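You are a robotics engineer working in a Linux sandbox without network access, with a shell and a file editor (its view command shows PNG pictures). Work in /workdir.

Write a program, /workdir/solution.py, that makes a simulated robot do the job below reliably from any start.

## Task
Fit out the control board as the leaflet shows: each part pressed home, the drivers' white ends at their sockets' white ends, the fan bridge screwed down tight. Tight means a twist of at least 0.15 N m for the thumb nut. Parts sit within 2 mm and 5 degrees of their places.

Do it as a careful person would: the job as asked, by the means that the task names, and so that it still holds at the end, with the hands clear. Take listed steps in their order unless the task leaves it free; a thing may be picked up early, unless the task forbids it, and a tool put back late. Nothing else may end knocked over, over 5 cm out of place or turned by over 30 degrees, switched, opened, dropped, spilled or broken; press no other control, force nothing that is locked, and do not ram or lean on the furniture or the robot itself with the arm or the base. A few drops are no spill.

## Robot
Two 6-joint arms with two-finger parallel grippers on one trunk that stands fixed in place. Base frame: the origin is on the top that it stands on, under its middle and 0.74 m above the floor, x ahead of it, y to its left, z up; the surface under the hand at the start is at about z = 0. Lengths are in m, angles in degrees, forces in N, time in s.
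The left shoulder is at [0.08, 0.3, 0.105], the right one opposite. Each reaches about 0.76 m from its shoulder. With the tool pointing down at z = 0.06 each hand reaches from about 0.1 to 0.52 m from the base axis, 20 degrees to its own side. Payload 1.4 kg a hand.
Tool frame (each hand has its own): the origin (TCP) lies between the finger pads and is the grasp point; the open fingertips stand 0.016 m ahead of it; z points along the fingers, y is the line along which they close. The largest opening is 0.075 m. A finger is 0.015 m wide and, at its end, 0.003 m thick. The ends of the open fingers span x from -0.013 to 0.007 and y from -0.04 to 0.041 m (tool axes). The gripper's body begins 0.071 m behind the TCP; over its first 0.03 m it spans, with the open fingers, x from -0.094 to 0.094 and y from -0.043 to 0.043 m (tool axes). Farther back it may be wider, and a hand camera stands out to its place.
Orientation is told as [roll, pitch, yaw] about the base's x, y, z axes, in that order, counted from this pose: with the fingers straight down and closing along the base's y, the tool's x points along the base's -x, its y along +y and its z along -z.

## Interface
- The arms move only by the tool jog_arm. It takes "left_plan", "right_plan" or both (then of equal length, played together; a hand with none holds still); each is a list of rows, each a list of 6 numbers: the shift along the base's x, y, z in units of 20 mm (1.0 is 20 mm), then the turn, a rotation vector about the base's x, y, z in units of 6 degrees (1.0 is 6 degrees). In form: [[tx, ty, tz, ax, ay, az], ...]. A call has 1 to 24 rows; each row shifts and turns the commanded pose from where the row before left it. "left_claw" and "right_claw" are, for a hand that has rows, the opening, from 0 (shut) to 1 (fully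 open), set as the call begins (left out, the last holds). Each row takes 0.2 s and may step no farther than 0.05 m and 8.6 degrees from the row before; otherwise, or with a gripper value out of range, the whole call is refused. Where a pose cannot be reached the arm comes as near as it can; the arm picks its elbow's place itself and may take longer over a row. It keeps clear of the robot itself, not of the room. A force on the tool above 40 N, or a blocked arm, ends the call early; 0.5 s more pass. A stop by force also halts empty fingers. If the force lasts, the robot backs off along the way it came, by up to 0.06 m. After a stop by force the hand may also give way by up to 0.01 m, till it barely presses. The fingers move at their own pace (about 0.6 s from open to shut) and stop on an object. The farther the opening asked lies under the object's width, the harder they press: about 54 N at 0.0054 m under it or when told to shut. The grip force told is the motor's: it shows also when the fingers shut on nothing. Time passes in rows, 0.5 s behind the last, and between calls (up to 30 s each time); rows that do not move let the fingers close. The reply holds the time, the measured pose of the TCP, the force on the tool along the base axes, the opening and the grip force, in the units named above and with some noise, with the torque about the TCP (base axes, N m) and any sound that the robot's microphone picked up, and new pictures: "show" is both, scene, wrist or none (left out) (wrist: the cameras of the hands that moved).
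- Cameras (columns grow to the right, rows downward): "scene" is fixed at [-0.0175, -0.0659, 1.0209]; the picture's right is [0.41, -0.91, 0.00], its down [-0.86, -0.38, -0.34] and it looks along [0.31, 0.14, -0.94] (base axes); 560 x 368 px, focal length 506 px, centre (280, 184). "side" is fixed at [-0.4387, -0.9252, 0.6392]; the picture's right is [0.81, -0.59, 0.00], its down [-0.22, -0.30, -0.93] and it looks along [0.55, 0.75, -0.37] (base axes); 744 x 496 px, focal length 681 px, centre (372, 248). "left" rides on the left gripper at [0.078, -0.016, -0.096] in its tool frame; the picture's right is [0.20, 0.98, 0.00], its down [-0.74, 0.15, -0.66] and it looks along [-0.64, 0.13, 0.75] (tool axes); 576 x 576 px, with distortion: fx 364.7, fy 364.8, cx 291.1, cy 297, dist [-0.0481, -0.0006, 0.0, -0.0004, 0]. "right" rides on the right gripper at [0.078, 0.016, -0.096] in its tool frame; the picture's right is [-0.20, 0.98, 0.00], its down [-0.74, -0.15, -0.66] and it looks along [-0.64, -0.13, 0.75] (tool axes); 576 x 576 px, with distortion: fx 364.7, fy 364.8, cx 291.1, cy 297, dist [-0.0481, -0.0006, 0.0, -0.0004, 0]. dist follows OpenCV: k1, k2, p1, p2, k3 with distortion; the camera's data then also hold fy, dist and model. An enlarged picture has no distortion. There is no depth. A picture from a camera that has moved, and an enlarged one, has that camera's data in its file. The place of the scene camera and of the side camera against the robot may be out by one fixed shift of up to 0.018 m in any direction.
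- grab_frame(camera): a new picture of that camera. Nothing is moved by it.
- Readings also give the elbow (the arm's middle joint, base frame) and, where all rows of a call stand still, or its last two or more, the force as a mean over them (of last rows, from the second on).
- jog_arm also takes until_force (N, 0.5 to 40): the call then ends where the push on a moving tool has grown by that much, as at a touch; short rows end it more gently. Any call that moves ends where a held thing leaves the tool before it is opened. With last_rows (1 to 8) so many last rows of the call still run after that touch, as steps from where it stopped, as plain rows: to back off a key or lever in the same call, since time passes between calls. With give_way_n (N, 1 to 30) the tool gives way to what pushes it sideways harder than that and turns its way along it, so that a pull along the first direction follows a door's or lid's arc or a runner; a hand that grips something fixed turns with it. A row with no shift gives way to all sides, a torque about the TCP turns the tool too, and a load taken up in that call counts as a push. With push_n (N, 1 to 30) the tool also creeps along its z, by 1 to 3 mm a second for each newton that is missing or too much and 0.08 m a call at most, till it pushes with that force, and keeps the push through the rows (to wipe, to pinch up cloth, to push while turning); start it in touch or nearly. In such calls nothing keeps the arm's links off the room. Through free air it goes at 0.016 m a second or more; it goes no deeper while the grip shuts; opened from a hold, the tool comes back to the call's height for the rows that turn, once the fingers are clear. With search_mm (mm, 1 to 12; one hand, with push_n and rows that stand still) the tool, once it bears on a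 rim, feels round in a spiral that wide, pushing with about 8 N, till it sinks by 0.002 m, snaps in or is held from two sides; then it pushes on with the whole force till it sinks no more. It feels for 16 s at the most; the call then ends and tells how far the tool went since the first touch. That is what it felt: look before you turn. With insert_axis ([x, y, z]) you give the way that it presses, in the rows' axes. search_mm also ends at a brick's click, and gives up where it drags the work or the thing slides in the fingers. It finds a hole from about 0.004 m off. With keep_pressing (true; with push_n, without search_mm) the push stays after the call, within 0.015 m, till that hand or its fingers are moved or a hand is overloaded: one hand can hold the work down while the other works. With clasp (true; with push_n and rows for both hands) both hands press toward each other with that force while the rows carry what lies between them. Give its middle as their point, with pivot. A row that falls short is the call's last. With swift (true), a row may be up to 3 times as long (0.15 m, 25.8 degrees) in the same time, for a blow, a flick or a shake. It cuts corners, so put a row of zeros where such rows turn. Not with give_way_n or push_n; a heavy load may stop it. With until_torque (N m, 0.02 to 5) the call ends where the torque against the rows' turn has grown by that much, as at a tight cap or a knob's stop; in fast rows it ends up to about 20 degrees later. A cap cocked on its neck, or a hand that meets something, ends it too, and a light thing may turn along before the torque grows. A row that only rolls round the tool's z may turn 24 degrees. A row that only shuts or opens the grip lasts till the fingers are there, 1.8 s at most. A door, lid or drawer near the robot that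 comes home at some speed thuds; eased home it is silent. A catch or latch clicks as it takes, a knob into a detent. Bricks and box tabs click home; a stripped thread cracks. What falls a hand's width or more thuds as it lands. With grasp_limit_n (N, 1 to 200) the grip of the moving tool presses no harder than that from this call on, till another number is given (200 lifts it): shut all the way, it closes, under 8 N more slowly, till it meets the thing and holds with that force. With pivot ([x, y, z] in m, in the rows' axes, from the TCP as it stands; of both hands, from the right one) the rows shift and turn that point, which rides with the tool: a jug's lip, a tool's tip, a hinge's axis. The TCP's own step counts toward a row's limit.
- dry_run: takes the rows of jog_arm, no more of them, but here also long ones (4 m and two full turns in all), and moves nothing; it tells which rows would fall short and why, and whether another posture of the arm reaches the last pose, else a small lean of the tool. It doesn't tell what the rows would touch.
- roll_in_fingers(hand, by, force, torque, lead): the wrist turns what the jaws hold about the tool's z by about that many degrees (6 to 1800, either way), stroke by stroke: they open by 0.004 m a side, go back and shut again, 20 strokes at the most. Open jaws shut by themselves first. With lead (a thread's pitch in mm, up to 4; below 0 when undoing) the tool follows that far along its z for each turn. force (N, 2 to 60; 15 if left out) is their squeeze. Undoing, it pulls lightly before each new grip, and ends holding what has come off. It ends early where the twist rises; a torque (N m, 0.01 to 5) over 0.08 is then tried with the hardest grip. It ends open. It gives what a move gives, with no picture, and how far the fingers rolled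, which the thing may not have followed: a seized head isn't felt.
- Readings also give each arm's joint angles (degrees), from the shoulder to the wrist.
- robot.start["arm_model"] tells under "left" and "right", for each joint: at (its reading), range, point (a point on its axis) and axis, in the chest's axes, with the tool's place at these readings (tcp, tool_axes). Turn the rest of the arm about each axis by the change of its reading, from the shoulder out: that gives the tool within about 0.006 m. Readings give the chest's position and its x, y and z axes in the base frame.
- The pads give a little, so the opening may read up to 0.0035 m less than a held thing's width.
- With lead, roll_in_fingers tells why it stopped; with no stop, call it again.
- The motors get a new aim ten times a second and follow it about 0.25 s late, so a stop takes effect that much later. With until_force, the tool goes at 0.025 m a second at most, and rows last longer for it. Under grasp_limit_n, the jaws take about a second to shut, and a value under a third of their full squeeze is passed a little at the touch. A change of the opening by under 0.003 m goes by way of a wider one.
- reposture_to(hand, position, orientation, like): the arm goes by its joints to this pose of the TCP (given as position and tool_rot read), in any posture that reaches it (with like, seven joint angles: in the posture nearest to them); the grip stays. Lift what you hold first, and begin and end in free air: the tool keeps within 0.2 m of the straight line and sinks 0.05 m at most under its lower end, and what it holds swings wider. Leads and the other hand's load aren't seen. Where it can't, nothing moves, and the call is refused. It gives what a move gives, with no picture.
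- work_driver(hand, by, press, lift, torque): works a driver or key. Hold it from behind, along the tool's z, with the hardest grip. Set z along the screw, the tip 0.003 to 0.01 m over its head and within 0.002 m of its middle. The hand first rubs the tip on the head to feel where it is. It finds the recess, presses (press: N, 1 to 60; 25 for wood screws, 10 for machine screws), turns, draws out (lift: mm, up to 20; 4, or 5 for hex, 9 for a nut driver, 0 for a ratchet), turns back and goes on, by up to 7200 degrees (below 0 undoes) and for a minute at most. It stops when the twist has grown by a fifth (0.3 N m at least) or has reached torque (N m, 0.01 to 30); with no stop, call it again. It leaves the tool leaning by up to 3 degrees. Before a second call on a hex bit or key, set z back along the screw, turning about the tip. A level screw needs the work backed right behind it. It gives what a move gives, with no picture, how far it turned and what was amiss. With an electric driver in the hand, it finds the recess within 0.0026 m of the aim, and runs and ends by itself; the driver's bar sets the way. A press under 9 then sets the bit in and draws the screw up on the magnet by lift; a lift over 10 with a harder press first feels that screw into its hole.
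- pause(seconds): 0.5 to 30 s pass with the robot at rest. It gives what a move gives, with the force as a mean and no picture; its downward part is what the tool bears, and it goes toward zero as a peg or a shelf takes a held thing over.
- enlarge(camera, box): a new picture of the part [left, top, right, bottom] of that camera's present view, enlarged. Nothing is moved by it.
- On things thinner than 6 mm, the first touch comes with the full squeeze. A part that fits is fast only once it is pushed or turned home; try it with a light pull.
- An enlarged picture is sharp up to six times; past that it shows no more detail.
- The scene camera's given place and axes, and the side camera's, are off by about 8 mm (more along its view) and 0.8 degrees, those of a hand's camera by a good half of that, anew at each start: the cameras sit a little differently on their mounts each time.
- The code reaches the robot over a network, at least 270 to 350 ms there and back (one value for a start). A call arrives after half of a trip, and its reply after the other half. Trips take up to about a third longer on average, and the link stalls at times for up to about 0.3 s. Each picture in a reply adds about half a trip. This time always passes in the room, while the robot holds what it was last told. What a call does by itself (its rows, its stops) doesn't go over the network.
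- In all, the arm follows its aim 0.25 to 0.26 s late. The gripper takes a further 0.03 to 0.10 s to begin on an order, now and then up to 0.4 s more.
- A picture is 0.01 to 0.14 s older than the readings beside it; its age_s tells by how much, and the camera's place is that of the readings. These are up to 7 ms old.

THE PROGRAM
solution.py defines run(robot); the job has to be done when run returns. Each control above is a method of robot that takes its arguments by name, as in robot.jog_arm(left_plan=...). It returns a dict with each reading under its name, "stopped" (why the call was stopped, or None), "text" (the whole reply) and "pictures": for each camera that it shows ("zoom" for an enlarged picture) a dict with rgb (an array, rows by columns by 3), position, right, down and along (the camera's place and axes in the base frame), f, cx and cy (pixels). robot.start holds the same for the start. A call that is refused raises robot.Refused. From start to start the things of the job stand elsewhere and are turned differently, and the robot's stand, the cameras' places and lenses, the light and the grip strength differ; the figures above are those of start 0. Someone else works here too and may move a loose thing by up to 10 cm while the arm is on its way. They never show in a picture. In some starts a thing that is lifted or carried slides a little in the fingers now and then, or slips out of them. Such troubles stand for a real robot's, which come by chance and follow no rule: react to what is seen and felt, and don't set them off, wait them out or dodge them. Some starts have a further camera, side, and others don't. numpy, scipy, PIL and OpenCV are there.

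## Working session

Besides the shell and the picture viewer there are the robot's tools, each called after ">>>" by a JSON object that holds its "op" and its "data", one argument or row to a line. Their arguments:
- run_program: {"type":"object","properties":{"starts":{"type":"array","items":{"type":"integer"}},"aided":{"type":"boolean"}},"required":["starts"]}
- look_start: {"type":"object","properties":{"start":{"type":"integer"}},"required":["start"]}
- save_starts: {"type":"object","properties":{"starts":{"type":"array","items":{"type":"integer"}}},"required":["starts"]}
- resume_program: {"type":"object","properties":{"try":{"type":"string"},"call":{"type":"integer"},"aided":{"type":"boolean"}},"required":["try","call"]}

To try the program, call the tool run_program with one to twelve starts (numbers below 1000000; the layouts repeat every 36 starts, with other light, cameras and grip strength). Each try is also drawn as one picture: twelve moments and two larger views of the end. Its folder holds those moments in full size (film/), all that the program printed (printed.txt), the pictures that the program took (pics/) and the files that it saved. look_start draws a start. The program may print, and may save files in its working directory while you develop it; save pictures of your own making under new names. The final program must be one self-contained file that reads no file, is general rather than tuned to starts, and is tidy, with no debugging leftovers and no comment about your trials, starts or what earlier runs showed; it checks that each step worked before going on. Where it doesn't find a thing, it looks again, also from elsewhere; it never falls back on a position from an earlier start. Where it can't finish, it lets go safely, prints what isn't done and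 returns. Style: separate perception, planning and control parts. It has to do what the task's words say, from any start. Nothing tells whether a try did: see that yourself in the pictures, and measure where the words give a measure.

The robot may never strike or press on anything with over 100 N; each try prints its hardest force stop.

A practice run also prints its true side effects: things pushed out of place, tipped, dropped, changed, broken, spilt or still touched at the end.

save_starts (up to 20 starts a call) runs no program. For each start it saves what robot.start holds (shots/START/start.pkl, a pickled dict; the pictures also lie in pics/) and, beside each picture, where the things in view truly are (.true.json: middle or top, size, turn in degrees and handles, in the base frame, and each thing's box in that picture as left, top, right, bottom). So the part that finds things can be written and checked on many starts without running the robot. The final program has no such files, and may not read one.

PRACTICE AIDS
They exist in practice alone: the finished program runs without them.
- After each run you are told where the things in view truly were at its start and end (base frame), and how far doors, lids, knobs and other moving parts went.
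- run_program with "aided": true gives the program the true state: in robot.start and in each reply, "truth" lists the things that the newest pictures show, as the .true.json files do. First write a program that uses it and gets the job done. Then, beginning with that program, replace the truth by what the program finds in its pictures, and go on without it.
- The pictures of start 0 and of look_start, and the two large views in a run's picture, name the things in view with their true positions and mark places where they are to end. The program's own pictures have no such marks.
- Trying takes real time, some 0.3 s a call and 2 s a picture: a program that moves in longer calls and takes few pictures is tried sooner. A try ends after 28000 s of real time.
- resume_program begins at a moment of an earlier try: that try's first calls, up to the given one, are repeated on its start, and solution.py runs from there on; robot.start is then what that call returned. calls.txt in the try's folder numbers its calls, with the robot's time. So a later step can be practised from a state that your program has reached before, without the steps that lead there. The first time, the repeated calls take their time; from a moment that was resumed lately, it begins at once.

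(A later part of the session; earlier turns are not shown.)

```bash
cd /workdir; cat src/46_bench.py; cat dev/sub.py
```

```text
# ======================================================================================
# Perception: maps of the bench
# ======================================================================================

CELL = 2.0
CELLS = np.stack(np.meshgrid(np.arange(0, 720, CELL), np.arange(-540, 540, CELL), indexing="ij"), -1)
NOWHERE = np.zeros(CELLS.shape[:2], bool)
WORK_AREA = (CELLS[..., 0] > 50) & (CELLS[..., 0] < 590) & (np.abs(CELLS[..., 1]) < 384)


def at_level(height):
    return np.dstack([CELLS, np.full(NOWHERE.shape, float(height))])


def cell_of(points):
    """Row and column of the cells under points."""
    return tuple(np.clip(((points[..., k] - CELLS[0, 0, k]) / CELL + 0.5).astype(int), 0, NOWHERE.shape[k] - 1)
                 for k in (0, 1))


def distance_to(mask):
    return np.minimum(cv2.distanceTransform(np.uint8(~mask), cv2.DIST_L2, 5), 1000) * CELL


def grown(mask, by):
    return distance_to(mask) <= by if by > 0 else distance_to(~mask) > -by


def hull_of(points):
    corners = cv2.convexHull(np.int32((points[:, :2] - CELLS[0, 0])[:, ::-1] / CELL + 0.5))
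    return cv2.fillConvexPoly(np.zeros(NOWHERE.shape, np.uint8), corners, 1) > 0


def regions_of(mask, least):
    """The connected regions of a mask that are larger than so many mm2."""
    _, labels, stats, _ = cv2.connectedComponentsWithStats(np.uint8(mask), connectivity=4)
    return [labels == k for k in np.flatnonzero(stats[:, cv2.CC_STAT_AREA] * CELL ** 2 > least) if k]


def union(masks):
    return np.any([NOWHERE, *masks], axis=0)


def clear_pixels(view, blockers):
    """A mask, a sixth of the picture's size, of where the view isn't blocked."""
    grid = np.stack(np.meshgrid(*(np.arange(0, size, 6.0) for size in view.size)), -1)
    clear = ~view.hidden(grid.reshape(-1, 2), np.inf, blockers).reshape(grid.shape[:2])
    return cv2.erode(np.uint8(clear), np.ones((3, 3)), borderValue=0) > 0


def in_sight(view, clear, points):
    """Which points show in a view with these clear pixels, and not too slantwise."""
    columns, rows = np.moveaxis(np.clip(view.pixels(points) / 6 + 0.5, 0, len(clear) - 1).astype(int), -1, 0)
    return clear[rows, columns] & (unit(view.camera[:3, 3] - points)[..., 2] > 0.62)


class Chart:
    """A wide view redrawn as a map: what it shows, where the bench is bare, and where leaflets stand."""

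    def __init__(self, view, hand, body):
        self.view, self.blockers, self.past_hand = view, hand + body, clear_pixels(view, hand)
        self.shown = in_sight(view, self.past_hand & clear_pixels(view, body), at_level(0))
        image = self.level(0)
        brightness, saturation = image.mean(2), np.ptp(image, axis=2) / (image.max(2) + 1)
        slope = np.sqrt(sum(np.sum(cv2.Sobel(image, cv2.CV_32F, a, 1 - a) ** 2, axis=2) for a in (0, 1)) / 3) / 8
        smooth = self.shown & (slope < 0.035 * brightness + 0.5)
        grey, warmth = smooth & (saturation < 0.25), (image[..., 0] - image[..., 2]) / (brightness + 1)
        self.ground = np.percentile(np.r_[brightness[grey], 100], 35)
        dull = (saturation < 0.58) & (brightness > 0.55 * self.ground) & (brightness < 1.4 * self.ground)
        cream = (warmth > np.percentile(np.r_[warmth[grey & dull], 0], 30)
                 + 0.11) & (saturation < 0.42) & (brightness > 0.85 * self.ground)
        paper = grown(grown(self.shown & (cream | (brightness > 240)) & (CELLS[..., 0] > 430), 3), -3)
        self.paper = union(hull_of(CELLS[region]) for region in regions_of(grown(grown(paper, -3), 3), 3000))
        self.bare = union(regions_of(smooth & dull & ~cream & ~self.paper, 800))
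        light = np.clip((brightness / self.ground - 1.1) / 0.25, 0, 1)
        pink = (image.argmin(2) == 1) & (image[..., 0] > 1.12 * image[..., 1]) & (saturation < 0.45)
        shades = {"pink": light * pink, "metal": light * (saturation < 0.3) * ~pink,
                  "orange": likeness(image, "orange")}
        self.shades = {material: shade * (self.shown & ~self.paper) for material, shade in shades.items()}

    def level(self, height):
        return sample(self.view.blurred(1.0), self.view.pixels(at_level(height)))

    def shadow(self, corners, height):
        """The cells at this height in whose direction the view shows a thing with these corners."""
        eye = self.view.camera[:3, 3]
        return hull_of(eye + (corners - eye) * (height - eye[2]) / np.minimum(corners[:, 2:] - eye[2], -20))

    def marks(self, cue):
        """How much each cell shows a cue (a colour, a gleam or a nut's hole), and the height at which the cells are taken."""
        if cue == "hole":
            height = NUT.shape.hi[:, 2].max()
            grey = self.level(height).mean(2)
            rings = [cv2.warpAffine(grey, np.c_[np.eye(2), offset / CELL], grey.shape[::-1])
                     for offset in circle(0, 0, 14, 12)]
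            ring = np.min(rings, axis=0)
            return np.clip(1 - grey / (ring + 1), 0, 1) * (ring > 1.2 * self.ground), height
        image = self.level(10)
        behind = cv2.medianBlur(np.uint8(image), 25).astype(np.float32)
        apart = np.linalg.norm(image - behind, axis=2) > 0.25 * np.linalg.norm(behind, axis=2)
        gleaming = (np.ptp(image, axis=2) < 0.25 * image.max(2)) & (image.mean(2) > behind.mean(2))
        return np.float32(gleaming if cue == "gleam" else likeness(image, cue)) * apart, 10

    def seeds(self, cue, known):
        """Points that show a cue, the likeliest first, away from known things (their corners)."""
        marks, height = self.marks(cue)
        visible = in_sight(self.view, self.past_hand, at_level(height)) & (cue in MATERIALS or grown(self.shown, 12))
        marked = (marks > 0.3) & visible & ~self.paper & ~grown(union(self.shadow(corners, height)
                                                                      for corners in known), 3)
        usable, seeds = grown(visible, -10) & WORK_AREA, []
        for region in regions_of(grown(marked, 2), 0):
            middle, worth = CELLS[region].mean(0), np.sum(marks[region]) * CELL ** 2
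            if np.ptp(CELLS[region],
                      axis=0).max() < 62 and usable[cell_of(middle)] and worth > (4 if cue == "hole" else 35):
                seeds.append((worth, self.view.on_level(self.view.pixels(np.r_[middle, height]), 10)))
        return [point for _, point in sorted(seeds, key=lambda seed: -seed[0])[:6]]


def top_view(shape, material, heading):
    """A pattern to match a shape by from above: positive on this material, negative round the shape."""
    span = np.arange(-int(shape.reach / 4 + 3), int(shape.reach / 4 + 4)) * 4.0
    grid = np.stack(np.meshgrid(span, span, indexing="ij"), -1)
    face, _ = shape.cast(pose((0, 0, 1e4), rot(EX * 180)) @ pose(rotation=rot(EZ * heading)),
                         grid.reshape(-1, 2) * (1e-4, -1e-4))
    face = face.reshape(grid.shape[:2])
    inside = (face >= 0) & (shape.face_materials[face] == MATERIAL_INDEX[material])
    other = (cv2.dilate(np.uint8(face >= 0), np.ones((5, 5))) > 0) & ~inside
    return np.float32(inside / inside.sum() - other / other.sum())


@lru_cache(maxsize=None)
def top_views(shape, material):
    return [(heading, top_view(shape, material, heading)) for heading in range(0, 180, 4)]


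def flat_guesses(charts, shape, material):
    """The places and headings at which the charts together look most like a large flat thing."""
    seen = np.maximum(np.sum([chart.shown for chart in charts], axis=0), 1)
    layer = np.float32(np.sum([chart.shades[material] for chart in charts], axis=0) / seen)[::2, ::2]
    headings, patterns = zip(*top_views(shape, material))
    scores = np.array([cv2.filter2D(layer, -1, pattern, borderType=cv2.BORDER_CONSTANT)
                       for pattern in patterns]) * WORK_AREA[::2, ::2]
    guesses = []
    while len(guesses) < 3 and scores.max() > 0.2:
        turn, row, column = np.unravel_index(scores.argmax(), scores.shape)
        guesses.append(pose((*CELLS[2 * row, 2 * column], 0), rot(EZ * headings[turn])))
        scores[:, np.linalg.norm(CELLS[::2, ::2] - guesses[-1][:2, 3], axis=2) < 70] = 0
    return guesses


def find_flat(charts, shape, material):
    """Fits a large flat thing where the charts show its colour; None if they don't."""
    fits = []
    for guess in flat_guesses(charts, shape, material):
        footprint = hull_of(apply(guess, shape.corners))
        for chart in sorted(charts, key=lambda each: -np.sum(each.shown & footprint))[:2]:
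            if np.sum(chart.shown & footprint) > 0.6 * footprint.sum():
                starts = [guess @ pose(rotation=rot(EZ * turn)) for turn in (0, 180)]
                fits += [fit_shape(chart.view, shape, start, belief((8, 8, 1), (0.4, 0.4, 5)), 8, chart.blockers)
                         for start in starts]
    return max((fit for fit in fits if fit.support > 0.65 and fit.evidence > 90),
               key=lambda fit: fit.evidence, default=None)


class Terrain:
    """What may stand on the bench besides the known things: low clutter, and leaflets that lean back."""
    HEIGHT, LEAN = 42.0, np.radians(21)

    def __init__(self):
        self.free, self.shown, self.paper = NOWHERE, NOWHERE, NOWHERE
        self.update()

    def update(self):
        clutter = grown(grown(~self.free, -5), 4)
        tall = clutter & (self.paper | ~self.shown & (CELLS[..., 0] > 470))
        self.to_clutter, self.to_tall = (distance_to(mask) - distance_to(~mask)
                                         for mask in (clutter, grown(grown(tall, -8), 8)))

    def take(self, charts, known):
        """Takes in charts, and the corners of the things that are known."""
        explained = union(chart.shadow(corners, 0) & chart.shown for chart in charts for corners in known)
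        explained |= union(hull_of(corners) for corners in known)
        self.free = union([self.free, grown(explained, 8), *(chart.bare for chart in charts)])
        self.shown = union([self.shown, *(chart.shown for chart in charts)])
        self.paper = union([self.paper, *(chart.paper for chart in charts)])
        self.update()

    def gaps(self, points):
        beside, above = self.to_clutter[cell_of(points)], points[..., 2] - self.HEIGHT
        low = np.hypot(np.maximum(beside, 0), np.maximum(above, 0)) + np.minimum(np.maximum(beside, above), 0)
        return np.minimum(low,
                          self.to_tall[cell_of(points - EX * points[..., 2:] * np.tan(self.LEAN))] * np.cos(self.LEAN))


class Bench:
    """All that is known of the bench: the board, the other fixtures by their shapes, the parts and the terrain."""

    def __init__(self):
        self.fixtures, self.parts, self.terrain, self.last_seen = {}, [], Terrain(), {}

    @property
    def board(self):
        return self.fixtures[BOARD]

    def missing(self, kind):
        return sum(each is kind for step in STEPS
                   for _, each, _ in step) - sum(part.kind is kind for part in self.parts)

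    def loose(self, kind=None):
        return [part for part in self.parts if not part.home and kind in (None, part.kind)]

    def add(self, part):
        """Takes in a part; if that makes one too many, it is the nearest of its kind, which has been moved."""
        if not self.missing(part.kind):
            if not self.loose(part.kind):
                return
            self.parts.remove(min(self.loose(part.kind), key=lambda other: np.linalg.norm(other.middle - part.middle)))
        self.parts.append(part)

    def boxes(self, without=()):
        boxes = [box for shape, where in self.fixtures.items() for box in solid_boxes(shape, where)]
        for part in self.parts:
            if part not in without:
                boxes += (solid_boxes if part.kind is BRIDGE else bounding_boxes)(part.kind.shape, part.pose)
        return boxes

    def blockers(self, near, without=()):
        """The shapes that may hide something near a point."""
        things = [(part.kind.shape, part.pose)
                  for part in self.parts if part not in without] + list(self.fixtures.items())
        return [(shape, where) for shape, where in things
                if shape not in without and np.linalg.norm(apply(where, shape.centre) - near) < shape.reach + 60]

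    def outlines(self):
        """The corners of each thing."""
        return [part.corners for part in self.parts] + [apply(where, shape.corners)
                                                        for shape, where in self.fixtures.items()]

    def level_under(self, point):
        """The height of the table, or of the fixture's broad face that lies under a point."""
        levels = [0.0]
        for shape, where in self.fixtures.items():
            under = (np.abs(apply(inv(where), point) - (shape.lo + shape.hi) / 2) < (shape.hi - shape.lo)
                     / 2)[:, :2].all(1)
            levels += list(shape.hi[under & ((shape.hi - shape.lo)[:, 0] > 100), 2] - shape.lo[:, 2].min())
        return max(levels)

    def ground(self, part, flat=False):
        """Sets a part's height so that it rests on what is under it, if it nearly does; with `flat`, a flat one's tilt too."""
        for up in part.kind.rests if flat and np.ptp(part.corners[:, 2]) < 8 else ():
            if angle_between(up, part.pose[2, :3]) < 6:
                turned = pose(part.middle, rot_between(part.pose[:3, :3] @ up, EZ) @ part.pose[:3, :3])
                part.pose = turned @ pose(-part.kind.shape.centre)
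        lowest = part.corners[part.corners[:, 2].argmin()]
        drop = lowest[2] - self.level_under(lowest)
        if abs(drop) < 3.0:
            part.pose = shifted(part.pose, -EZ * drop)
def sub(f,a,b,n=1):
    p='/workdir/src/'+f; s=open(p).read(); assert s.count(a)>=1,(f,a); assert n==0 or s.count(a)==n,(f,a,s.count(a)); open(p,'w').write(s.replace(a,b))
```

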